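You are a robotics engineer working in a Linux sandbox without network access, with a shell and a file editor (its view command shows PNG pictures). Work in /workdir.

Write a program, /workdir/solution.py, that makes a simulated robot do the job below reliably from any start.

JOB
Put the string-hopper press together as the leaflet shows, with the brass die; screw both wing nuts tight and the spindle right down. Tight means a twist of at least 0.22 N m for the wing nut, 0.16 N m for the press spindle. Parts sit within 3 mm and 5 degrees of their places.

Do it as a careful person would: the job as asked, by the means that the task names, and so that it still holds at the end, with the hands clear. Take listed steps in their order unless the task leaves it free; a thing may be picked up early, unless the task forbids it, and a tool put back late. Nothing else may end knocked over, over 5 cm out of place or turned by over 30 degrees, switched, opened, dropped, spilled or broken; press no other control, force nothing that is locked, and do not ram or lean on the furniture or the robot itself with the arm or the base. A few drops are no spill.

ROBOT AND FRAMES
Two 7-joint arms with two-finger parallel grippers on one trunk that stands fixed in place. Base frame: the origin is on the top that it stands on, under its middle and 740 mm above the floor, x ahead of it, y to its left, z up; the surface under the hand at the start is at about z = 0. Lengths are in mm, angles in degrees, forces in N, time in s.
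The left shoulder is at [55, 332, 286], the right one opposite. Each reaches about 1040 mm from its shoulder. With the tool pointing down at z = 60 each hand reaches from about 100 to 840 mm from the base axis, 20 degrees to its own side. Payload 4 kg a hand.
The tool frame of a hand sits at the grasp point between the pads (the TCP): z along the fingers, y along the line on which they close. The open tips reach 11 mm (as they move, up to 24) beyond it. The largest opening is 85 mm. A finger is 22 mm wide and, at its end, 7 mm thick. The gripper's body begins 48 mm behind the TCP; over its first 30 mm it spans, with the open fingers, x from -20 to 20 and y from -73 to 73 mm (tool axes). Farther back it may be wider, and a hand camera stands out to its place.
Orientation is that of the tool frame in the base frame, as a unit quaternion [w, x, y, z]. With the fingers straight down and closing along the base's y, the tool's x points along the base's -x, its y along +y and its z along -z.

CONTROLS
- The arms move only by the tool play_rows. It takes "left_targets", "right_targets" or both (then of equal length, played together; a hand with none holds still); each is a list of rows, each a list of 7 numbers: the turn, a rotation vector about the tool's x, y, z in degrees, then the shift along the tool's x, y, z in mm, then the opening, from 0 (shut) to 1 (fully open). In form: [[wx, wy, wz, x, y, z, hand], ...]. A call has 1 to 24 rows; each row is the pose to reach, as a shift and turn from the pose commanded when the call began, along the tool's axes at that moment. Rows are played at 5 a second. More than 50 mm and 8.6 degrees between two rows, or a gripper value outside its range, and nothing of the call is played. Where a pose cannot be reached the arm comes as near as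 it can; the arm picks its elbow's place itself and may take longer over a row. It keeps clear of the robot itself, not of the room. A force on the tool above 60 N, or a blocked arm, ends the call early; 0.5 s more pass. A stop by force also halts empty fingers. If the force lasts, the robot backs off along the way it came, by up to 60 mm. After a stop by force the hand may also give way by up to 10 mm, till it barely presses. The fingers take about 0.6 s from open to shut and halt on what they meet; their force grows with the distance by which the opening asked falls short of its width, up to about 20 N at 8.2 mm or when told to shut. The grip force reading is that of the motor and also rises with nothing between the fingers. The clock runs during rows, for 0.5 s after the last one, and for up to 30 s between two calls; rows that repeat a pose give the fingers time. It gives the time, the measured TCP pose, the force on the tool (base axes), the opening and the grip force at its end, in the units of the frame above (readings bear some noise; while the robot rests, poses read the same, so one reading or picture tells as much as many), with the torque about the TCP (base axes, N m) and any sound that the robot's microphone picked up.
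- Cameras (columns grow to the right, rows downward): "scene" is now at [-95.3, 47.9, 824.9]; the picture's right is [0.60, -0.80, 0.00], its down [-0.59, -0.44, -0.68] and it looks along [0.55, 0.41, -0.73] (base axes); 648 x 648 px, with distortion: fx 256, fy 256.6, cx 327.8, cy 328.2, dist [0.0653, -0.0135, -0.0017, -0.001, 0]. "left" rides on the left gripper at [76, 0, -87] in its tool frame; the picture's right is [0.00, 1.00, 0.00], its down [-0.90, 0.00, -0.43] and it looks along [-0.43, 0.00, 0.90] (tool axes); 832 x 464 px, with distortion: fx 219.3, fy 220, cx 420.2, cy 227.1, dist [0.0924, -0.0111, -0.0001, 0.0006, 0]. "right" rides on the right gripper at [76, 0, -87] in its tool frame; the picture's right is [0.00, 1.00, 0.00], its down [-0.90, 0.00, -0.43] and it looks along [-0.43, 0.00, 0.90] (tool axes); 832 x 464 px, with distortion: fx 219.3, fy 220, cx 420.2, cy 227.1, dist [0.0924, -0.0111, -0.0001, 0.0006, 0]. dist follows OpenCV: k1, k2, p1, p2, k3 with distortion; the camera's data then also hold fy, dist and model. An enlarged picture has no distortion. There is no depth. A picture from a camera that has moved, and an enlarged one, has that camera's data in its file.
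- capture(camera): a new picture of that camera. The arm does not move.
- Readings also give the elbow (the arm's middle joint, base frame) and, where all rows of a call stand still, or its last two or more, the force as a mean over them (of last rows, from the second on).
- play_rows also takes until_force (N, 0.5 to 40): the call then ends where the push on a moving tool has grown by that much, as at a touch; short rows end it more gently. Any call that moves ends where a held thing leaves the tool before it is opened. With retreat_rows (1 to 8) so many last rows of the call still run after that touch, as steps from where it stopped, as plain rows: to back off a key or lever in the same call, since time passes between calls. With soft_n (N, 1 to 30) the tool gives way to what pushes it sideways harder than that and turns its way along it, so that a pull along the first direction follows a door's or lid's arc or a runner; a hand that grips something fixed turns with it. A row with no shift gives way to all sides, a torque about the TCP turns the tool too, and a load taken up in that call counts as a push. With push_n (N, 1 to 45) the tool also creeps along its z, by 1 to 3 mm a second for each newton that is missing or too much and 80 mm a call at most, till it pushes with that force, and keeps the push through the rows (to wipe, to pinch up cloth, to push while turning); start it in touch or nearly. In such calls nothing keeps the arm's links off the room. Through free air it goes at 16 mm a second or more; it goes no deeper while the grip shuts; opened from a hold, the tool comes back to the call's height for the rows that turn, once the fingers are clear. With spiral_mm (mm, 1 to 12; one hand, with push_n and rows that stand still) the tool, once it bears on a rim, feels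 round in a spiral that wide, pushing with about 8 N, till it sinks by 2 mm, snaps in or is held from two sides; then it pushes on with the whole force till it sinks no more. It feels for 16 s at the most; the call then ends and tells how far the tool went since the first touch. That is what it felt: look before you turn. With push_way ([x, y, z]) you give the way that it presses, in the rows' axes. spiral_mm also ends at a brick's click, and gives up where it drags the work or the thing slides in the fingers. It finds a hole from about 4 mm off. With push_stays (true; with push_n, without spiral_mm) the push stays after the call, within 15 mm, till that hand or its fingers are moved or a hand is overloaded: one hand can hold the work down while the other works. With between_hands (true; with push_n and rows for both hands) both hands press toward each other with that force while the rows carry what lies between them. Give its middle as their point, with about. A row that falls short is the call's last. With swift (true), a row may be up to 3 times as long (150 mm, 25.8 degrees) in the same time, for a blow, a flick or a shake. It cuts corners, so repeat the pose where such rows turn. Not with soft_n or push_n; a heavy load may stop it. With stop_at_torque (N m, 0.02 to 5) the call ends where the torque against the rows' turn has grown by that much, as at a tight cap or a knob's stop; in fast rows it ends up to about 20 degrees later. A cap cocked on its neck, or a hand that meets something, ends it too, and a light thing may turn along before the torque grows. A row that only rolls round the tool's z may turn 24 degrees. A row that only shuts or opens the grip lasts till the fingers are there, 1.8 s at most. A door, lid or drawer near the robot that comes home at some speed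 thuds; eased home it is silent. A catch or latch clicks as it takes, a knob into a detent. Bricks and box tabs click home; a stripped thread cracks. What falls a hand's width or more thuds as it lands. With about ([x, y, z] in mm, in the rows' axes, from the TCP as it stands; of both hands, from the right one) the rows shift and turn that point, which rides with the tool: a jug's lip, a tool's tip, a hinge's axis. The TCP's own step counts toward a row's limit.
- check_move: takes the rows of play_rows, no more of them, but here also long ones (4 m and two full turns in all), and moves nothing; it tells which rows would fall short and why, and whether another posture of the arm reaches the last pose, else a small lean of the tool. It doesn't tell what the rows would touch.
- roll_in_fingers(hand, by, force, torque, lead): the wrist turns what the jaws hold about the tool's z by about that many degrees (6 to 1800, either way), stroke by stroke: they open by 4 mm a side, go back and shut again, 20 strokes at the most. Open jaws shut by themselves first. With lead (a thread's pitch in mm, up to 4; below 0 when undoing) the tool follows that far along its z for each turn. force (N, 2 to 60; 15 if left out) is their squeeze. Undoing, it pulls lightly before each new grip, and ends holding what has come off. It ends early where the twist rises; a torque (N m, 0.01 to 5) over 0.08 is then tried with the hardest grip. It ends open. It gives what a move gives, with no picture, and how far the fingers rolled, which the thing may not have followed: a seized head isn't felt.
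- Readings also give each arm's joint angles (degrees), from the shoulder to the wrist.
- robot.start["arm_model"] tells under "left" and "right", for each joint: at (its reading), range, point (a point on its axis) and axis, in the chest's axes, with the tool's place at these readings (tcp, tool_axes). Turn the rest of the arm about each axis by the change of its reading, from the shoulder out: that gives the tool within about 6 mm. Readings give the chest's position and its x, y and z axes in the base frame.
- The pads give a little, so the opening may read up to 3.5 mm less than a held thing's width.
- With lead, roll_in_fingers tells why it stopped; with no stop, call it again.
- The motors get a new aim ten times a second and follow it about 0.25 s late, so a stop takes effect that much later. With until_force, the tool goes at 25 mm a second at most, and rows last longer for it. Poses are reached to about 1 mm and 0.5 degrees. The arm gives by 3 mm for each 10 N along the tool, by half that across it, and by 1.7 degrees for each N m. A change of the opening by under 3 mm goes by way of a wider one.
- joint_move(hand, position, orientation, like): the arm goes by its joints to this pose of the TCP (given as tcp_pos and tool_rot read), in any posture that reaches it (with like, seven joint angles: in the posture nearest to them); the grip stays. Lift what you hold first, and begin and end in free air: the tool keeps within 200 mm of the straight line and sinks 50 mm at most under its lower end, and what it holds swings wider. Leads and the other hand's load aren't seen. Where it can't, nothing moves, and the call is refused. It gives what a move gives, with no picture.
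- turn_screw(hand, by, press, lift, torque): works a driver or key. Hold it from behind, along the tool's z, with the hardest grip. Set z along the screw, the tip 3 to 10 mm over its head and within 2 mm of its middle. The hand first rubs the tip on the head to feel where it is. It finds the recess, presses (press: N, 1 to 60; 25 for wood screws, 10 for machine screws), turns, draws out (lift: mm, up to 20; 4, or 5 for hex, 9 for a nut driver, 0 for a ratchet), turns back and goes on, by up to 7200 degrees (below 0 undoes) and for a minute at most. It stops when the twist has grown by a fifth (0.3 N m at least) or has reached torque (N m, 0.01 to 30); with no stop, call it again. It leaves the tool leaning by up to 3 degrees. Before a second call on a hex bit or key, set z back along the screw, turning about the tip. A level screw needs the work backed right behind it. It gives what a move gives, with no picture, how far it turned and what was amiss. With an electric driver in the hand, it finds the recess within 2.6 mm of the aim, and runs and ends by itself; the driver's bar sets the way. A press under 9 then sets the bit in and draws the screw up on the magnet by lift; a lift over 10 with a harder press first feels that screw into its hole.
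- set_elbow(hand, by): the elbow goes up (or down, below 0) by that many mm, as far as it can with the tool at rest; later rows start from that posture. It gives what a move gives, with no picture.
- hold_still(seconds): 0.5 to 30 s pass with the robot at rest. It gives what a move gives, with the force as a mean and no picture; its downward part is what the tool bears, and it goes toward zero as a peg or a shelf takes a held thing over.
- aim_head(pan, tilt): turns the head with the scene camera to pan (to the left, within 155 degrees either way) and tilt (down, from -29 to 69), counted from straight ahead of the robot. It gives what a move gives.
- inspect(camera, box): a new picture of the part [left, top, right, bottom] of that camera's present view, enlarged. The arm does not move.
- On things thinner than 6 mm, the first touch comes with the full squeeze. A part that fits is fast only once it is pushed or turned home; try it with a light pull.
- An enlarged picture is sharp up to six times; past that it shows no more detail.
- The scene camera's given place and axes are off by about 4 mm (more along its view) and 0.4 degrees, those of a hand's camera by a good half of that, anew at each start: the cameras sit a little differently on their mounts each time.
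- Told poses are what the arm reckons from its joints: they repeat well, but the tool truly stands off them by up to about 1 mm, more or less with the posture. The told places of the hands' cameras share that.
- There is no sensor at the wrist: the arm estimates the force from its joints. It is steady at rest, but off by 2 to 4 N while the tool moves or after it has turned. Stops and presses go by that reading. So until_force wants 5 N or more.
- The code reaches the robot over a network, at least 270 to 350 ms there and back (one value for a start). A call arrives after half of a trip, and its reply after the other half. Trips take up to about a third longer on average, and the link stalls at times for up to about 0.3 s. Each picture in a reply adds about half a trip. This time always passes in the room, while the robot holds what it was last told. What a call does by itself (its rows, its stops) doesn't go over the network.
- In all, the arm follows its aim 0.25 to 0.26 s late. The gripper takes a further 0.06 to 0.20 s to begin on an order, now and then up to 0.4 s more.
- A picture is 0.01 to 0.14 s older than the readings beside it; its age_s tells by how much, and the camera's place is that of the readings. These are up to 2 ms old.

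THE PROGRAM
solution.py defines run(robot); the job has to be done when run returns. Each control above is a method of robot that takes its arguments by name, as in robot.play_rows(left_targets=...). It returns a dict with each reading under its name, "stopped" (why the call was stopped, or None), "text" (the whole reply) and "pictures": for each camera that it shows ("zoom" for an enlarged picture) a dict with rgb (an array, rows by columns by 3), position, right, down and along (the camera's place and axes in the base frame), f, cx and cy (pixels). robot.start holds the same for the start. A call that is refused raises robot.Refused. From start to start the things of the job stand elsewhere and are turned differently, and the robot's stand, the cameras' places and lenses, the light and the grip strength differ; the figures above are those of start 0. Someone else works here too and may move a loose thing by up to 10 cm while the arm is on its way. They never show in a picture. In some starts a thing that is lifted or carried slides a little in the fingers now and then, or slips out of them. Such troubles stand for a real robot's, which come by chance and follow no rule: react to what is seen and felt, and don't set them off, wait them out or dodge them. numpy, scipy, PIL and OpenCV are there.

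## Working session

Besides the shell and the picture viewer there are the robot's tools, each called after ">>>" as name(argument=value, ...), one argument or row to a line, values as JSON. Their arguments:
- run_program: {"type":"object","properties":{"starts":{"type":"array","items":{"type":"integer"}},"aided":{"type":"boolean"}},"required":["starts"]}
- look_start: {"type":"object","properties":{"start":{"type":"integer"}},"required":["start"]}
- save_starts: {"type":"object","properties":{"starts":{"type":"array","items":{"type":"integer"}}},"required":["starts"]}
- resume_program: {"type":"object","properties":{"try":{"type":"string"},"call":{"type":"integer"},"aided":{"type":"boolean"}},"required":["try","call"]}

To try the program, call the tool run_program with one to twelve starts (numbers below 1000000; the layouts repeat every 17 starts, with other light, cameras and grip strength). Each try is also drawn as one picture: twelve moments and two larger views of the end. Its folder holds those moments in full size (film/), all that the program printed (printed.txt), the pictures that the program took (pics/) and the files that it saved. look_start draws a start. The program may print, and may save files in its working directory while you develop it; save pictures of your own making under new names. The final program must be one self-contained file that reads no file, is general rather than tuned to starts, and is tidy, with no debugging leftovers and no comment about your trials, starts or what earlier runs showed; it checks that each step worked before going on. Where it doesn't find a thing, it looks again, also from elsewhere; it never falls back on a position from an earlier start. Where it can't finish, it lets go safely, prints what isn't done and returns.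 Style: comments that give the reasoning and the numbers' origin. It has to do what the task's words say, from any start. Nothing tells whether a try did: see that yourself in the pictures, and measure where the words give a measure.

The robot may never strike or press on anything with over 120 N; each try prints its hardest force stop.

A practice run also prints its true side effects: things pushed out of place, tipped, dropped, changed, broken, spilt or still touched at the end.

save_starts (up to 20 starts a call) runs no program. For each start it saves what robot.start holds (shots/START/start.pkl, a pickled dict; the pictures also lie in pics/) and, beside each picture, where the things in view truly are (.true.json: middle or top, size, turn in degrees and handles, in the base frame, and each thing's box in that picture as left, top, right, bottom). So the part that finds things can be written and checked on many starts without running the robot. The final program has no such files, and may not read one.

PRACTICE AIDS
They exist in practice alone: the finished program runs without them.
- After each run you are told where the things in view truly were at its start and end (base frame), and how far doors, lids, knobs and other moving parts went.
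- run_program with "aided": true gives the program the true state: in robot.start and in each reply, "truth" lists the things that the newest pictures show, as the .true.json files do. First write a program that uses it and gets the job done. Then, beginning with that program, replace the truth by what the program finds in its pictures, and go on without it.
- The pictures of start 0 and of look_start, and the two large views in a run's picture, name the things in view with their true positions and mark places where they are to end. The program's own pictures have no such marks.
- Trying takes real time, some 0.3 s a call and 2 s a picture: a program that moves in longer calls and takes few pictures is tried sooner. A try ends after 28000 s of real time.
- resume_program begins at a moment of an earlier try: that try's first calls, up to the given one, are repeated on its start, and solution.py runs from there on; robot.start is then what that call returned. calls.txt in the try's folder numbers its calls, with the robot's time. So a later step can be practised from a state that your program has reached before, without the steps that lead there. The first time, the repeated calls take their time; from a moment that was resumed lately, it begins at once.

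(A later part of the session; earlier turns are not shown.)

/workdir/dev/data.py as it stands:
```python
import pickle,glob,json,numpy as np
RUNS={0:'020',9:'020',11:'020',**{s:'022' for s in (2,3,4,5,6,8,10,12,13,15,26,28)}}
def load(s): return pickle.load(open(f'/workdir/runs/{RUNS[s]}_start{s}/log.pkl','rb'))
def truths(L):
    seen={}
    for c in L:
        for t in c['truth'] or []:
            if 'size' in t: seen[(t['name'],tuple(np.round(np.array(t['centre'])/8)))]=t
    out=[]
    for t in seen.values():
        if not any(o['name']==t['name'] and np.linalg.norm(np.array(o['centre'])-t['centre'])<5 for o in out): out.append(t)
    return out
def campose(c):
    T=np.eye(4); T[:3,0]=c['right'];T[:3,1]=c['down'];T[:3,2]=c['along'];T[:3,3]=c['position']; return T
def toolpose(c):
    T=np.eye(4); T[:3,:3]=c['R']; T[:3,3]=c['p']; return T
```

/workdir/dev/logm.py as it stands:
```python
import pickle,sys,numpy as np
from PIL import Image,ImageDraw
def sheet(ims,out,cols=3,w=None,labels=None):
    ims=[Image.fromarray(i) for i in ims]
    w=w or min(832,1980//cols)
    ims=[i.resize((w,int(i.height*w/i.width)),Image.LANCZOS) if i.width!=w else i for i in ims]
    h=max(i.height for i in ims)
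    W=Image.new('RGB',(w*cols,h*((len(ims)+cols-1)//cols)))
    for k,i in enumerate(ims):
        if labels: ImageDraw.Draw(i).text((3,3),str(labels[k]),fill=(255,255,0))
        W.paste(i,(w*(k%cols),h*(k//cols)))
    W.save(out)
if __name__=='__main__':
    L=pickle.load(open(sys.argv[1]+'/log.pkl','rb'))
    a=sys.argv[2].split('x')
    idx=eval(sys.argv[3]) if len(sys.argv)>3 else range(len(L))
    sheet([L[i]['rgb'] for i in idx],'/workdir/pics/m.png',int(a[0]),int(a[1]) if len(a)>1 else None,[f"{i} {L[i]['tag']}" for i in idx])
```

```bash
cd /workdir; cat src/h_things.py src/i_room.py src/j_plan.py; cat dev/harness.py
```

```text
# ---------------------------------------------------------------------------------------------
# The things of the job: how each can lie, how it can be held and where it goes.
# ---------------------------------------------------------------------------------------------

Grasp = namedtuple("Grasp", "pose width cost")  # the tool's pose in the frame of the part
FINGER_PLAY = 14.0  # how much wider than a part the fingers are as they come and go


def crossings(points, boxes, direction, margins=0.0):
    """Where the line through each point enters and leaves each box grown by the margin."""
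    direction = np.where(np.abs(direction) < 1e-6, 1e-6, direction)
    middle = (boxes.mean(1) - points[:, None]) / direction
    half = (np.ptp(boxes, axis=1) / 2 + np.reshape(margins, (-1, 1, 1))) / np.abs(direction)
    return (middle - half).max(2), (middle + half).min(2)


def grasps_from(shape, frame, width, cost=0.0):
    """Grasps that close along the frame's y and reach down its z as far as its origin, with the
    tool leaning by any angle at which the hand stays off the shape; the straight one first."""
    for lean in sorted(range(-90, 91, 15), key=abs):
        # The frame's z crosses the pads 7 mm behind their tips, toward their lower corner.
        pose = (turn(y=lean) @ turn(x=180)
                @ shift(-np.clip(lean / 6, -5, 5), 0, 7 - tips_ahead(width)))
        pose = frame @ shift(z=-apply(pose, corners_of(hand_boxes(width)[0]))[:, 2].min()) @ pose
        points = apply(inverse(pose), shape.points)
        enter, leave = crossings(points, hand_boxes(width + 1), Z)
        if not np.any((enter < leave) & (leave > -1) & (enter < 20)):
            yield Grasp(pose, width, cost)


def resting(shape, orientation):
    """The pose in which the shape, turned like this, touches the table under the origin."""
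    x, y, _ = apply(orientation, shape.middle)
    return shift(-x, -y, -shape.foot(orientation)) @ orientation


class Thing:
    """rests: the ways it can lie, the usual one first, then the one by which it is set upright.
    pinches: frames and widths for grasps_from. seat: its place in the stand's frame. Counted up
    from there, entry is the height at which it meets the press, led_to that down to which the
    hand leads it, and loose that at which it stays until it is screwed on by its pitch.
    least_match: from which match of its edges on a sighting is believed."""

    def __init__(self, shape, rests, pinches=(), seat=np.eye(4), entry=0.0, led_to=0.0, loose=0.0,
                 pitch=0.0, least_match=0.55):
        self.shape, self.name, self.least_match = shape, shape.name, least_match
        self.rests = [resting(shape, orientation) for orientation in rests]
        self.grasps = [grasp for pinch in pinches for grasp in grasps_from(shape, *pinch)]
        self.symmetries = np.array([turn(z=angle) for angle in range(0, 360, shape.period or 15)])
        self.seat, self.entry, self.led_to, self.loose, self.pitch = seat, entry, led_to, loose, pitch
        self.pose = None  # where it is taken to be
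        self.found = False  # whether a picture has confirmed that
        self.mounted = False


def things_in_order():
    """The stand, then the parts in the order of the leaflet."""
    upright, sideways, upside_down = np.eye(4), turn(y=90), turn(y=180)
    # The first pinch of each part ends just above what the part goes into; those off its middle
    # or on a slim spot cost extra. Steel on the grey table shows fainter edges than the rest.
    return [
        Thing(STAND, [upright], least_match=0.42),
        Thing(DIE, [upright, sideways, upside_down],
              [(shift(z=7), 58), (shift(z=14) @ upside_down, 58)], shift(z=66), entry=6),
        Thing(BARREL, [upright, sideways, upside_down],
              [(shift(z=28), 51), (shift(z=28) @ upside_down, 51)], shift(z=69), entry=13),
        Thing(PISTON, [upright, turn(y=100), upside_down],
              [(shift(z=58), 24), (shift(z=24), 24), (shift(z=15) @ upside_down, 44)],
              shift(z=69), entry=56),
        Thing(BRIDGE, [upright, sideways, turn(x=90), upside_down],
              [(shift(z=2), 26), (shift(z=14) @ upside_down, 26),
               *((shift(aside, 0, 2), 26, 3) for aside in (16, -16)),
               *((shift(26, 0, 8) @ turn(x=side) @ shift(z=-8), 16, 3) for side in (90, -90))],
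              BRIDGE_SEAT, entry=25),
        *(Thing(NUT, [upright, *(turn(x=90) @ turn(z=roll) for roll in (22, 0, -22)), turn(x=121)],
                [(shift(z=1.5), 19), (shift(z=12) @ turn(z=90), 41.5, 3),
                 *((shift(z=1.5) @ turn(z=askew), 19, 1) for askew in (24, -24))],
                side @ shift(STUD, 0, 185), entry=9, led_to=7.5, loose=7.5, pitch=1.25)
          for side in BOTH_SIDES),
        Thing(SPINDLE, [turn(x=lean) for lean in (95.6, 75, 60, 45, 30, 0)],
              [(shift(z=75), 18), (shift(z=14) @ turn(z=90), 13.4),
               *((shift(end, 0, 81) @ turn(x=90) @ shift(z=-7), 18, 3) for end in (21, -21))],
              shift(z=143), entry=48, led_to=36, loose=11, pitch=1.75, least_match=0.42)]


# ---------------------------------------------------------------------------------------------
# The room: what is in the way.
# ---------------------------------------------------------------------------------------------


def edge_points(view, others):
    """Where the view's edges are in space, from their shift in views taken a little aside."""
    grey, *other_greys = (each.tones().mean(2) for each in (view, *others))
    slopes = (np.int16(125 * cv2.Sobel(grey, -1, *order)) for order in ((1, 0), (0, 1)))
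    edges = cv2.Canny(*slopes, 800 * FAINT_EDGE, 1400 * FAINT_EDGE, L2gradient=True)
    pixels = np.float32(np.argwhere(edges & view.usable)[:, ::-1])
    pixels = pixels[view.rays(pixels)[:, 2] < -0.45]
    rays = view.rays(pixels) / -view.rays(pixels)[:, 2:]
    patch = np.float32([*itertools.product((-2, 0, 2), repeat=2), *itertools.product((-1, 1), repeat=2)])

    def pattern(image, middles):
        values = sampled(image, np.float32(middles) + patch[:, None])
        return values - values.mean(0)

    mine = pattern(grey, pixels)
    nearness = np.linspace(1 / 3000, 1 / 140, 100)  # under a pixel from one depth to the next
    misfit, in_sight = np.zeros((2, len(nearness), len(pixels)), np.float32)
    for other, other_grey in zip(others, other_greys):
        for k, near in enumerate(nearness):
            there = other.pixels(view.eye + rays / near)
            theirs, shown = pattern(other_grey, there), sampled(other.usable, there) == 255
            difference = np.sum((mine - theirs) ** 2, 0) / np.sum(mine ** 2 + theirs ** 2, 0)
            misfit[k] += np.where(shown, difference, 0.1) / len(others)
            in_sight[k] += shown
    best, each = misfit[1:-1].argmin(0) + 1, np.arange(len(pixels))
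    before, least, after = (misfit[best + step, each] for step in (-1, 0, 1))
    rival = np.where(np.abs(np.arange(len(nearness))[:, None] - best) > 3, misfit, 9).min(0)
    sure = (in_sight[best, each] == len(others)) & (least < 0.1) & (rival > 2 * least + 0.02)
    best = best + 0.5 * (before - after) / np.maximum(before + after - 2 * least, 1e-6)
    return (view.eye + rays / np.interp(best, range(len(nearness)), nearness)[:, None])[sure]


def in_crowd(points, crowd, count, mm):
    """Whether each point has so many of the crowd that near; false matches come alone."""
    return KDTree(crowd).query(points, count)[0][:, -1] < mm


def lift_needed(pose, boxes, obstacles, margin=0.0):
    """By how much boxes at this pose would have to rise to be clear above the table and the
    obstacles: rows of x, y, z and a margin of their own."""
    corners = np.vstack(apply(pose, corners_of(boxes)))
    low, high = corners.min(0), corners.max(0) + [0, 0, np.inf]
    beyond = np.maximum(low - obstacles[:, :3], obstacles[:, :3] - high).max(1)
    near = obstacles[beyond < obstacles[:, 3] + margin]
    enter, leave = crossings(apply(inverse(pose), near[:, :3]), boxes, pose[2, :3], near[:, 3] + margin)
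    return np.max(-enter[enter < leave], initial=max(0.0, margin - 1.5 - low[2]))


def hand_room(width):
    """The hand's boxes, with some air round all but the pads."""
    boxes = hand_boxes(width)
    boxes[2:] += [[-2.5], [2.5]]
    return boxes


class Room:
    """The things of the job by their shapes, all else by points on it."""

    def __init__(self, things, shoulders):
        self.things, self.shoulders = things, np.array(shoulders)
        self.clutter = np.zeros((0, 3))
        self.table = None  # the borders of a piece of the plane that surely is table
        # The arms stand on columns, which no hand gets over.
        self.columns = np.vstack([np.pad(along_circle(52, 200, 8)[:, :3] + shoulder, ((0, 0), (0, 1)))
                                  for shoulder in shoulders])

    def add_clutter(self, points):
        points = points[points[:, 2] > 12]  # lower ones may be print or shadows on the table
        points = points[length(points[:, None, :2] - self.shoulders[:, :2]).min(1) > 75]
        points = points[in_crowd(points, points, 6, 10)]
        points = points[np.argsort(-points[:, 2])]  # of each patch of 5 mm, the highest is kept
        self.clutter = points[np.unique(points[:, :2] // 5, axis=0, return_index=True)[1]]
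        near = self.clutter[length(self.clutter - place_of(self.things[0].pose)) < 500]
        on_table = [self.columns[:, :3], near[in_crowd(near, near, 20, 20)]]
        for thing in self.things:
            if thing.found:
                self.place(thing, thing.pose)
                on_table.append(apply(thing.pose, thing.shape.points))
        self.table = ConvexHull(np.vstack(on_table)[:, :2]).equations

    def place(self, thing, pose):
        """Notes where a thing is. Its shape takes the place of the points on it and of strays."""
        thing.pose, thing.found = pose, True
        gaps = thing.shape.distance(apply(inverse(pose), self.clutter))
        self.clutter = self.clutter[(gaps > 14) & ((gaps > 60) | in_crowd(self.clutter, self.clutter[gaps > 14], 10, 20))]
        for part in self.things:
            if part.mounted:
                part.pose = self.things[0].pose @ part.seat

    def shape_and_others(self, thing):
        """What to look for, and the shapes and poses of what may cover it."""
        bridged = thing.shape is STAND and any(p.mounted and p.shape is BRIDGE for p in self.things)
        others = [(other.shape, other.pose) for other in self.things if other.found and other is not thing
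                  and not (bridged and other.shape is BRIDGE)]
        return STAND_AND_BRIDGE if bridged else thing.shape, others

    def obstacles(self, but):
        # High points are on sheets that show few of them, and are given a wider berth.
        rows = [np.c_[self.clutter, 3 + self.clutter[:, 2] / 15]]
        for thing in self.things:
            if thing.pose is not None and thing is not but:
                margin = 0.3 if thing.mounted or thing.shape is STAND else 2.0
                rows.append(np.pad(apply(thing.pose, thing.shape.points), ((0, 0), (0, 1)),
                                   constant_values=margin))
        return np.vstack(rows)

    def free_spots(self, thing, shoulder):
        """A few places on the table that are roomy and handy for that shoulder's arm."""
        line = np.arange(-360, 361, 20)
        spots = np.stack(np.meshgrid(line, line), -1).reshape(-1, 2) + self.things[0].pose[:2, 3]
        spots = spots[np.abs(length(spots - shoulder[:2]) - 450) < 160]  # for an upright tool
        inside = -(spots @ self.table[:, :2].T + self.table[:, 2]).max(1)
        taken = KDTree(np.vstack([self.obstacles(thing), self.columns])[:, :2])
        free = np.minimum(taken.query(spots)[0], 2 * inside) - thing.shape.radius
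        worth = np.minimum(free, 60) - length(spots - thing.pose[:2, 3]) / 10
        poses = np.reshape([shift(*spots[i]) for i in np.argsort(-worth) if free[i] > 5], (-1, 4, 4))
        return poses[list(itertools.islice(distinct(thing.shape, poses, 90), 4))]


# ---------------------------------------------------------------------------------------------
# Planning: which arm, which grasp, which way through the air.
# ---------------------------------------------------------------------------------------------

HOVER, NEAR = 100.0, 45.0  # how far back from a grasp the hand stops to look
HEADINGS = np.array([turn(z=angle) for angle in range(0, 360, 15)])
REGRASP = 5.0  # the cost of setting a part down to take it anew

Move = namedtuple("Move", "arm grasp start goal to_press")  # start and goal: poses of the tool


def effort(arm, poses):
    """About 1 for a tool that leans by 30 degrees; infinite for a pose out of reach."""
    lean = np.degrees(np.arccos(np.clip(-poses[..., 2, 2], -1, 1)))
    one_finger_lower = np.abs(poses[..., 2, 1])
    return (np.maximum(arm.strain(poses), arm.strain(poses @ shift(z=-HOVER))) + arm.parked
            + np.where(lean < 95, lean / 40 + (lean / 60) ** 2, np.inf) + 4 * one_finger_lower)


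def crampedness(pose, width, obstacles):
    """0 for a grasp with room to spare; infinite if the hand can't get there or away."""
    pose = shift(z=1.5) @ pose  # the pads may end that near above what the part stands on

    def blocked(play, margin):
        # The fingers get the margin at their sides only.
        fingers, rest = np.split(hand_room(width + play), [4])
        return any(lift_needed(shift(z=up) @ pose @ shift(z=-back), boxes, obstacles, margin)
                   for back in (0, 15, 30, 50, 75, HOVER) for boxes, up in ((fingers, 2 * margin), (rest, 0)))

    if blocked(0, 0) or blocked(FINGER_PLAY, 0):
        return np.inf
    return next((cost for margin, cost in ((8, 0), (5, 0.6), (2, 1.2)) if not blocked(FINGER_PLAY, margin)), 2)


def easiest_chain(costs):
    """The cheapest way from the first station to the last, as pairs of hold and station, and its
    cost. costs: for each hold, those of taking or leaving the part at each station."""
    from_hold = costs[:, -1]
    for _ in range(3):
        from_station = REGRASP + (costs + from_hold[:, None]).min(0)
        from_station[[0, -1]] = np.inf, 0
        from_hold = (costs + from_station).min(1)
    chain, station = [], 0
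    while not chain or 0 < from_station[station] < np.inf:
        hold = (costs[:, station] + from_hold).argmin()
        chain += [(hold, station), (hold, station := (costs[hold] + from_station).argmin())]
    return chain, (costs[:, 0] + from_hold).min()


class Planner:
    def __init__(self, arms, room):
        self.arms, self.room, self.stand = arms, room, room.things[0]

    def stroke_start(self, arm, part, height):
        """A screw's pose from which half a turn keeps the wrist in the middle of its range."""
        axis = place_of(self.stand.pose @ part.seat)
        return shift(*axis + height * Z) @ turn(z=heading(axis - arm.shoulder) + 90)

    def screwing_arm(self, part):
        return min(self.arms, key=lambda arm: effort(
            arm, self.stroke_start(arm, part, 0) @ part.grasps[0].pose) + arm.parked)

    def stations(self, part):
        """Where the part is, where it could be set down, and its place on the press; each with
        all the poses that come to the same."""
        spots = [spot for arm in self.arms for spot in self.room.free_spots(part, arm.shoulder)]
        ways = [pose @ np.array(BOTH_SIDES) for rest in part.rests[:2] for pose in HEADINGS @ rest]
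        if not part.shape.period:
            ways[:len(HEADINGS)] = [part.rests[0] @ part.symmetries]
        on_press = self.stand.pose @ part.seat @ shift(z=part.led_to)
        return [part.pose @ part.symmetries, *(spot @ way for spot in spots for way in ways),
                on_press @ (HEADINGS if part.pitch else part.symmetries)]

    def next_move(self, part, held=None):
        """The first of the moves that take the part onto the press most easily. There are several
        if it has to be set down and taken anew. held: the arm and the grasp that have it now."""
        holds = [held] * bool(held) + list(itertools.product(self.arms, part.grasps))
        stations = self.stations(part)
        poses, ends = np.vstack(stations), np.cumsum([0, *map(len, stations)])
        costs = np.array([self.rough_costs(part, *hold, poses, ends[-2]) for hold in holds])
        tested = np.zeros(costs.shape, int)
        if held:
            costs[:, :ends[1]], costs[0, 0], tested[0, 0] = np.inf, 0, 2
        obstacles = np.vstack([self.room.obstacles(part), self.room.columns])
        # The slow tests, for room and then by asking the robot, are made only on what is in the lead.
        while True:
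            chain, total = easiest_chain(np.minimum.reduceat(costs, ends[:-1], axis=1))
            if total == np.inf:
                raise Trouble("the hands find no way to move it")
            links = [(hold, ends[k] + costs[hold, ends[k]:ends[k + 1]].argmin()) for hold, k in chain]
            link = min(links[-1:] + links, key=tested.__getitem__)
            arm, grasp = holds[link[0]]
            tool = poses[link[1]] @ grasp.pose
            if tested[link] == 2:
                arm, grasp = holds[links[0][0]]
                return Move(arm, grasp, *(poses[i] @ grasp.pose for _, i in links[:2]),
                            links[1][1] >= ends[-2])
            if tested[link] == 0:
                costs[link] += crampedness(tool, grasp.width, obstacles)
            elif arm.refuses(tool):
                costs[link] = np.inf
            tested[link] += 1

    @staticmethod
    def rough_costs(part, arm, grasp, poses, first_on_press):
        tools = poses @ grasp.pose
        lowest = (tools[:, 2, :3] @ np.vstack(corners_of(hand_room(grasp.width))).T).min(1)
        costs = np.where(lowest + tools[:, 2, 3] < -3, np.inf, effort(arm, tools) + grasp.cost / 2)
        if part.shape is NUT:
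            # A nut gets half a turn before it is let go, so the tool has to be on its axis and
            # the wrist wound back.
            wound_back = np.abs(arm.postures(tools[first_on_press:])[:, 5] + 90) < 8
            fit = wound_back & within(grasp.pose, part.grasps[0].pose, 5, 10)
            costs[first_on_press:] += np.where(fit, 0, np.inf)
        return costs

    def way(self, arm, goal, bodies, but, floor):
        """Poses that lead up, across and down to the goal, no higher than need be. bodies: boxes
        that ride with the tool, each with its pose in the tool frame. floor: their least height."""
        poses, obstacles = arm.between(arm.pose, goal), self.room.obstacles(but)
        out = poses[:, :2, 3] - arm.shoulder[:2]
        # This far from its column, the hand may turn freely even with the bridge in it.
        poses[:, :2, 3] += unit(out) * np.maximum(180 - length(out), 0)[:, None]
        poses[:, 2, 3] = min(arm.pose[2, 3], goal[2, 3])
        lifts = np.array([max(max(lift_needed(pose @ frame, boxes, obstacles, 18),
                                  floor - apply(pose @ frame, corners_of(boxes))[..., 2].min())
                              for frame, boxes in bodies) for pose in poses])
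        rising, falling = np.maximum.accumulate(lifts), np.maximum.accumulate(lifts[::-1])[::-1]
        # Each height is reached a step early and kept a step longer, so that no corner is cut.
        poses[:, 2, 3] += np.minimum([*rising[1:], rising[-1]], [falling[0], *falling[:-1]])
        return [*poses, goal]




# ======== development harness (not part of the final program) ========
import os, pickle, time, traceback, builtins, resource
np.set_printoptions(precision=1, suppress=True, linewidth=220)
class _D: n=0; t=0; depth=0; pic=0; truth={}; log=None; job=None; notes=[]; last=None; view=None; fits=[]; frames=[]
def _log(*a):
    builtins.print(f"{_D.n:4d} {_D.t:6.1f} " + "  "*_D.depth + " ".join(map(str,a)), file=_D.log, flush=True)
def print(*a):
    _log('PRINT',*a); _D.notes.append(f"[{_D.n}] "+" ".join(map(str,a)).replace('; trying again',''))
def _ps(p):
    return 'None' if p is None else f"{place_of(p)} h{heading(p[:,0]):.1f} l{angle_between(p[:3,2],Z):.1f}"
class _Robot:
    def __init__(s,r): s.r=r; s.start=r.start; s.Refused=r.Refused
    def __reduce__(s): return (str,('robot',))
    def __getattr__(s,name):
        f=getattr(s.r,name)
        def call(**k):
            _D.n+=1
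            r=f(**k); _D.t=r.get('time',_D.t)
            if r.get('truth') is not None: _D.truth=r['truth']
            for c in (r.get('pictures') or {}).values(): _D.last=c
            if name=='check_move' and 'fall short' in r['text']: _log('refused',r['text'][:260].replace('\n',' '))
            if name in('play_rows','hold_still') and _D.job:
                h=_D.job.arm.side; g=lambda x:np.array(r[h+'_'+x])
                extra=[l[:110] for l in r['text'].split('\n') if l and not l.startswith(('left_','right_','time','chest','head')) and 'joints allow' not in l]
                _log('.',name[:4],g('tcp_pos'),'F',g('ft_force'),'T',np.array2string(g('torque'),precision=2),'w',g('width'),'q',g('joint angles').round().astype(int),*extra)
            return r
        return call
_TN={'stand':'press stand','brass die':'brass die','barrel':'press barrel','piston':'wooden piston','bridge':'press bridge','wing nut':'wing nut','spindle':'press spindle'}
def _vs(shape,pose):
    ts=[t for t in _D.truth if t['name']==_TN.get(shape.name)]
    if not ts: return ''
    m=apply(pose,shape.middle); t=min(ts,key=lambda t:length(m-t['centre']))
    return f"| true {np.array(t['centre'])} y{t['yaw']} t{t['tilt']} err {m-t['centre']}"
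def _save(tag,pairs):
    v=_D.view; im=v.rgb.copy()
    for sh,pose in pairs:
        e,_=visible_edges(sh,pose,v,[])
        for p in v.pixels(apply(pose,e[:,:3])): cv2.circle(im,(int(p[0]*8),int(p[1]*8)),8,(0,255,255),-1,cv2.LINE_AA,3)
    _keep(('overlay',_D.n,tag,cv2.imencode('.jpg',im[...,::-1],[1,85])[1]))
def _keep(x):
    with open('log.pkl','ab') as f: pickle.dump(x,f)
_view_of=HandCamera.view_of
def _vo(s,picture):
    _D.view=v=_view_of(s,picture); _D.fits=[]
    _keep(('view',_D.n,{**{k:x for k,x in picture.items() if k!='rgb'},'jpg':cv2.imencode('.jpg',picture['rgb'][...,::-1],[1,97,cv2.IMWRITE_JPEG_SAMPLING_FACTOR,cv2.IMWRITE_JPEG_SAMPLING_FACTOR_444])[1]},v.pose,v.pose@inverse(s.mount),s.arm.width,_D.truth,_state(_D.job,False)))
    return v
HandCamera.view_of=_vo
_fitted=fitted
def fitted(shape,*a,**k):
    f=_fitted(shape,*a,**k); _D.fits.append((shape,f))
    if shape is OPEN_PADS: _log('pads',place_of(f.pose),turn_of(f.pose),round(f.match,2))
    return f
def _wrap(cls,name,before=None,after=None):
    if not hasattr(cls,name): return
    f=getattr(cls,name)
    def g(s,*a,**k):
        if before: _log(name,before(s,*a,**k))
        _D.depth+=1; r=None
        try:
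            r=f(s,*a,**k); return r
        finally:
            _D.depth-=1
            if after:
                try: _log(name,'->',after(s,r,*a,**k))
                except Exception as e: _log(name,'-> ?',repr(e))
    setattr(cls,name,g)
def _best(shape,tag):
    fs=sorted([f for s,f in _D.fits if s.name==shape.name],key=lambda f:-f.proof)
    _save(tag,[(shape,f.pose) for f in fs[:1]])
    return (f"{_ps(fs[0].pose)} m{fs[0].match:.2f} s{fs[0].seen:.2f} p{fs[0].proof:.0f} n{len(fs)} "+_vs(shape,fs[0].pose)) if fs else 'no fits'
_nm=lambda s,t=None,*a,**k:getattr(t,'name',getattr(t,'side',''))
for _n in ('search','insert','put','screw_down','start_thread','recover','let_go','change_to','finish'): _wrap(Job,_n,_nm)
_wrap(Job,'pick',lambda s,t,g,p:f"{t.name} w{g.width} {_ps(p)}")
_wrap(Job,'recognise',None,lambda s,r,t,*a,**k:f"{t.name} {r} "+(_ps(t.pose)+' best ' if r else '')+_best(t.shape,f'{t.name} {r}'))
_wrap(Job,'measure_stand',None,lambda s,r,*a,**k:_best(STAND,'stand'))
_wrap(Job,'measure_grasp',lambda s,*a,**k:setattr(_D,'g',s.grasp.pose),lambda s,r,*a,**k:f"moved {place_of(_D.g@inverse(s.grasp.pose))} {turn_of(_D.g@inverse(s.grasp.pose))} "+_best(s.held.shape,'held'))
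_wrap(Job,'stroke',None,lambda s,r,*a,**k:f'{a[1:]} {r[0]:.0f} {r[1]}')
_wrap(Job,'twist_on_opening',None,lambda s,r,*a,**k:r)
_wrap(Planner,'next_move',None,lambda s,r,*a,**k:f"{r.arm.side} w{r.grasp.width} c{r.grasp.cost} {_ps(r.start)} => {_ps(r.goal)} {r.to_press}")
def _state(j,full=True):
    if j is None: return None
    d=dict(things=[{k:v for k,v in vars(t).items() if k in('pose','found','mounted','seat')} for t in j.things],held=j.things.index(j.held) if j.held else None,grasp=tuple(j.grasp) if j.grasp else None)
    if full: d.update(picked_at=j.picked_at,room={k:v for k,v in vars(j.room).items() if k!='things'},arm=j.arms.index(j.arm),
        arms=[{k:v for k,v in vars(a).items() if k!='robot'} for a in j.arms],cams=[{k:v for k,v in vars(j.cameras[a]).items() if k not in('robot','arm')} for a in j.arms])
    return d
def _restore(j,robot,things,d):
    j.robot,j.things,j.stand=robot,things,things[0]
    for t,x in zip(things,d['things']): vars(t).update(x)
    def mk(cls,x,**k): o=cls.__new__(cls); vars(o).update(x,**k); return o
    j.arms=[mk(Arm,x,robot=robot) for x in d['arms']]; j.arm=j.arms[d['arm']]
    j.cameras={a:mk(HandCamera,x,robot=robot,arm=a) for a,x in zip(j.arms,d['cams'])}
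    j.room=mk(Room,d['room'],things=things); j.planner=Planner(j.arms,j.room)
    j.picked_at=d.get('picked_at'); j.held=None if d['held'] is None else things[d['held']]; j.grasp=Grasp(*d['grasp']) if d['grasp'] else None
def _check(s,t,*a,**k):
    _keep(('state',_D.n,_state(s))); return f'{t.name} checkpoint {_D.n}'
for _n in ('mount','put','screw_down'): _wrap(Job,_n,_check)
_init=Job.__init__; _run=run
def run(robot):
    _D.log=open('log.txt','w'); t0=time.process_time()
    def init(s,r,things):
        if RESUME:
            with open(f'/workdir/runs/{RESUME[0]}/log.pkl','rb') as f:
                while True:
                    x=pickle.load(f)
                    if x[0]=='state' and x[1]==RESUME[1]: break
            _restore(s,r,things,x[2]); _D.n=RESUME[1]; s.survey=lambda:None
            m=s.mount; s.mount=lambda p:None if p.mounted else m(p)
        else: _init(s,r,things)
        _D.job=s
        if UNTIL:
            m2=s.mount; s.mount=lambda p:None if things.index(p)>UNTIL else m2(p)
    Job.__init__=init
    try: _run(_Robot(robot))
    except Exception: _log(traceback.format_exc()); _D.notes.append(traceback.format_exc()[-500:])
    builtins.print(' | '.join(_D.notes)[-900:],f'cpu {time.process_time()-t0:.0f} mem {resource.getrusage(0).ru_maxrss//1024}')
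```

```bash
cd /workdir; cat dev/p0.py dev/ov.py dev/ed.py; for s in 0 10; do echo == $s; grep -n 'checkpoint\|PRINT' runs/028_start$s/log.txt | cut -c1-140 | head -30; done
```

```text
import os; os.environ['OPENBLAS_NUM_THREADS']='1'
import sys,time,glob; sys.path.insert(0,'/workdir/dev')
from data import *
from logm import sheet
for f in sorted(glob.glob('/workdir/src/*.py')): exec(compile(open(f).read(),f,'exec'))
np.set_printoptions(precision=1,suppress=True,linewidth=200)
SH={'press stand':STAND,'brass die':DIE,'press barrel':BARREL,'wooden piston':PISTON,'press bridge':BRIDGE,'wing nut':NUT,'press spindle':SPINDLE}
def tpose(t):
    sh=SH[t['name']]
    if sh is SPINDLE: return shift(*t['centre'])@turn(z=t['yaw'])@turn(x=t['tilt'])@shift(z=-45)
    return shift(*t['centre'][:2])@turn(z=t['yaw'])
def overlay(v,sh,pose,im=None,col=(0,255,255),others=()):
    im=v.rgb.copy() if im is None else im
    e,_=visible_edges(sh,pose,v,others)
    for p in v.pixels(apply(pose,e[:,:3])): cv2.circle(im,(int(p[0]*8),int(p[1]*8)),8,col,-1,cv2.LINE_AA,3)
    return im
class Fake:
    start=pickle.load(open('/workdir/shots/0/start.pkl','rb')); n=0
    def check_move(self,**k): self.n+=1; return {'text':''}
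def cloud(s):
    f=f'/tmp/cloud{s}.pkl'
    if not os.path.exists(f):
        L=load(s); MT=pickle.load(open('/workdir/dev/mounts.pkl','rb')); M0=inverse(toolpose(L[1]))@campose(L[1]); P=[]
        for k in range(4):
            vs=[View(c,campose(c)@inverse(M0)@MT[s],apply(toolpose(c),corners_of(hand_boxes(c['width'])[:9]))) for c in L if c['stop']==k and c['tag'].startswith('wide')]
            P.append(edge_points(vs[0],vs[1:]))
        pickle.dump((np.vstack(P),truths(L),L[0]['side']),open(f,'wb'))
    return pickle.load(open(f,'rb'))
def world(s):
    P,TT,side=cloud(s); rb=Fake(); TH=things_in_order(); arms={k:Arm(rb,k) for k in ('left','right')}; arm=arms[side]
    room=Room(TH,[a.shoulder for a in arms.values()]); TT=list(TT)
    for t in TH:
        k=next(i for i,x in enumerate(TT) if SH.get(x['name']) is t.shape); room.place(t,tpose(TT.pop(k)))
    room.add_clutter(P); arm.pose=arm.over(place_of(TH[0].pose),360)
    other=[a for a in arms.values() if a is not arm][0]; other.parked=True
    return rb,TH,arm,room,Planner([arm,other],room)
def lean(p): return round(angle_between(p[:3,2],-Z))
def plot(room,TH,k=1.3,n=950):
    st=place_of(TH[0].pose); im=np.full((n,n,3),255,np.uint8); px=lambda p:(int(n/2+k*(p[0]-st[0])),int(n/2-k*(p[1]-st[1])))
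    for t in TH:
        if t.pose is not None:
            for p in apply(t.pose,t.shape.points): cv2.circle(im,px(p),0,(0,0,0),-1)
    for p in room.columns: cv2.circle(im,px(p),1,(0,0,0),-1)
    for p in room.clutter[np.argsort(room.clutter[:,2])]:
        cv2.circle(im,px(p),2,cv2.applyColorMap(np.uint8([[255*(min(p[2],270)/270)**.5]]),cv2.COLORMAP_JET)[0,0,::-1].tolist(),-1)
    return im
def records(run):
    f=open(glob.glob(f'/workdir/runs/{run}/log.pkl')[0],'rb')
    while True:
        try: yield pickle.load(f)
        except Exception: return
def jpg(b): return np.ascontiguousarray(cv2.imdecode(b,1)[...,::-1])
def mkview(x):
    _,n,pic,pose,tool,w,truth,st=x
    v=View({**pic,'rgb':jpg(pic['jpg'])},pose,apply(tool,corners_of(hand_boxes(w)[:10]))); v.tool,v.truth,v.state,v.n,v.width=tool,truth,st,n,w; return v
def getview(run,n): return next(mkview(x) for x in records(run) if x[0]=='view' and x[1]==n)
# ov.py cols width run:n,n,n run:n ...   (overlays; suffix r for raw)
import sys,pickle,cv2,numpy as np; sys.path.insert(0,'/workdir/dev')
from logm import sheet
ims=[];lab=[]
for a in sys.argv[3:]:
    run,ns=a.split(':'); ns=ns.split(','); f=open(f'/workdir/runs/{run}/log.pkl','rb')
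    while True:
        try: x=pickle.load(f)
        except Exception: break
        if x[0]=='overlay' and str(x[1]) in ns: ims.append(cv2.imdecode(x[3],1)[...,::-1].copy()); lab.append(f'{run} {x[1]} {x[2]}')
        if x[0]=='view' and str(x[1])+'r' in ns: ims.append(cv2.imdecode(x[2]['jpg'],1)[...,::-1].copy()); lab.append(f'{run} {x[1]}')
sheet(ims,'/workdir/pics/m.png',int(sys.argv[1]),int(sys.argv[2]),lab)
def sub(f,a,b):
    import glob
    f=glob.glob('/workdir/src/'+f+'_*.py')[0] if len(f)==1 else f
    s=open(f).read(); assert s.count(a)==1,(f,a,s.count(a)); open(f,'w').write(s.replace(a,b))
def span(f,a,b,new):
    import glob
    f=glob.glob('/workdir/src/'+f+'_*.py')[0] if len(f)==1 else f
    s=open(f).read(); assert s.count(a)==1,(f,a,s.count(a)); i=s.index(a); j=s.index(b,i+1) if b else len(s)
    open(f,'w').write(s[:i]+new+s[j:])
== 0
57:  68  101.0 mount brass die checkpoint 68
67:  78  117.1   PRINT brass die: it is not where it was; trying again
85:  95  138.8   put brass die checkpoint 95
104: 109  157.1 mount barrel checkpoint 109
115: 120  174.6   put barrel checkpoint 120
134: 134  194.1 mount piston checkpoint 134
145: 145  210.8   put piston checkpoint 145
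175: 171  251.1   put piston checkpoint 171
205: 197  289.2   put piston checkpoint 197
210: 200  292.2   PRINT piston: stopped in row 7 (left hand): the held thing left the tool; the commanded pose is now the measured one; tryi
228: 216  315.6   put piston checkpoint 216
233: 219  319.0   PRINT piston: stopped in row 8 (left hand): the held thing left the tool; the commanded pose is now the measured one; tryi
251: 235  341.4   put piston checkpoint 235
281: 261  380.0   put piston checkpoint 261
311: 287  418.0   put piston checkpoint 287
339: 311  453.3   put piston checkpoint 311
369: 337  491.4   put piston checkpoint 337
398: 362  527.8   put piston checkpoint 362
428: 388  565.5   put piston checkpoint 388
433: 391  568.8   PRINT piston: stopped in row 7 (left hand): the held thing left the tool; the commanded pose is now the measured one; tryi
451: 407  591.2   put piston checkpoint 407
481: 433  629.5   put piston checkpoint 433
509: 457  664.8   put piston checkpoint 457
538: 482  702.4   put piston checkpoint 482
566: 506  737.2   put piston checkpoint 506
571: 509  740.5   PRINT piston: stopped in row 7 (left hand): the held thing left the tool; the commanded pose is now the measured one; tryi
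576: 512  744.8 PRINT Stopped: the piston would not go into its place
579: 514  747.5 PRINT Not done: piston, bridge, wing nut, wing nut, spindle
== 10
50:  61   83.5 mount brass die checkpoint 61
61:  72  101.2   put brass die checkpoint 72
66:  75  104.9   PRINT brass die: stopped in row 11 (left hand): the held thing left the tool; the commanded pose is now the measured one; t
84:  91  125.6   put brass die checkpoint 91
103: 105  143.4 mount barrel checkpoint 105
114: 116  159.6   put barrel checkpoint 116
133: 130  178.3 mount piston checkpoint 130
144: 141  194.3   put piston checkpoint 141
173: 166  230.6   put piston checkpoint 166
202: 191  265.1   put piston checkpoint 191
232: 217  300.3   put piston checkpoint 217
262: 243  335.6   put piston checkpoint 243
290: 267  368.2   put piston checkpoint 267
320: 293  403.8   put piston checkpoint 293
350: 319  439.0   put piston checkpoint 319
378: 343  472.2   put piston checkpoint 343
406: 367  504.9   put piston checkpoint 367
435: 392  539.2   put piston checkpoint 392
440: 395  542.5   PRINT piston: stopped in row 7 (left hand): the held thing left the tool; the commanded pose is now the measured one; tryi
458: 411  562.5   put piston checkpoint 411
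486: 435  595.2   put piston checkpoint 435
491: 438  597.9   PRINT piston: stopped in row 7 (left hand): the held thing left the tool; the commanded pose is now the measured one; tryi
509: 454  618.1   put piston checkpoint 454
521: 463  631.7   PRINT piston: it met something on its way in; trying again
525: 465  634.1   put piston checkpoint 465
553: 489  667.1   put piston checkpoint 489
567: 500  683.3   PRINT piston: it met something on its way in; trying again
571: 502  685.8 PRINT Stopped: the piston would not go into its place
579: 509  697.0 PRINT Not done: piston, bridge, wing nut, wing nut, spindle
```

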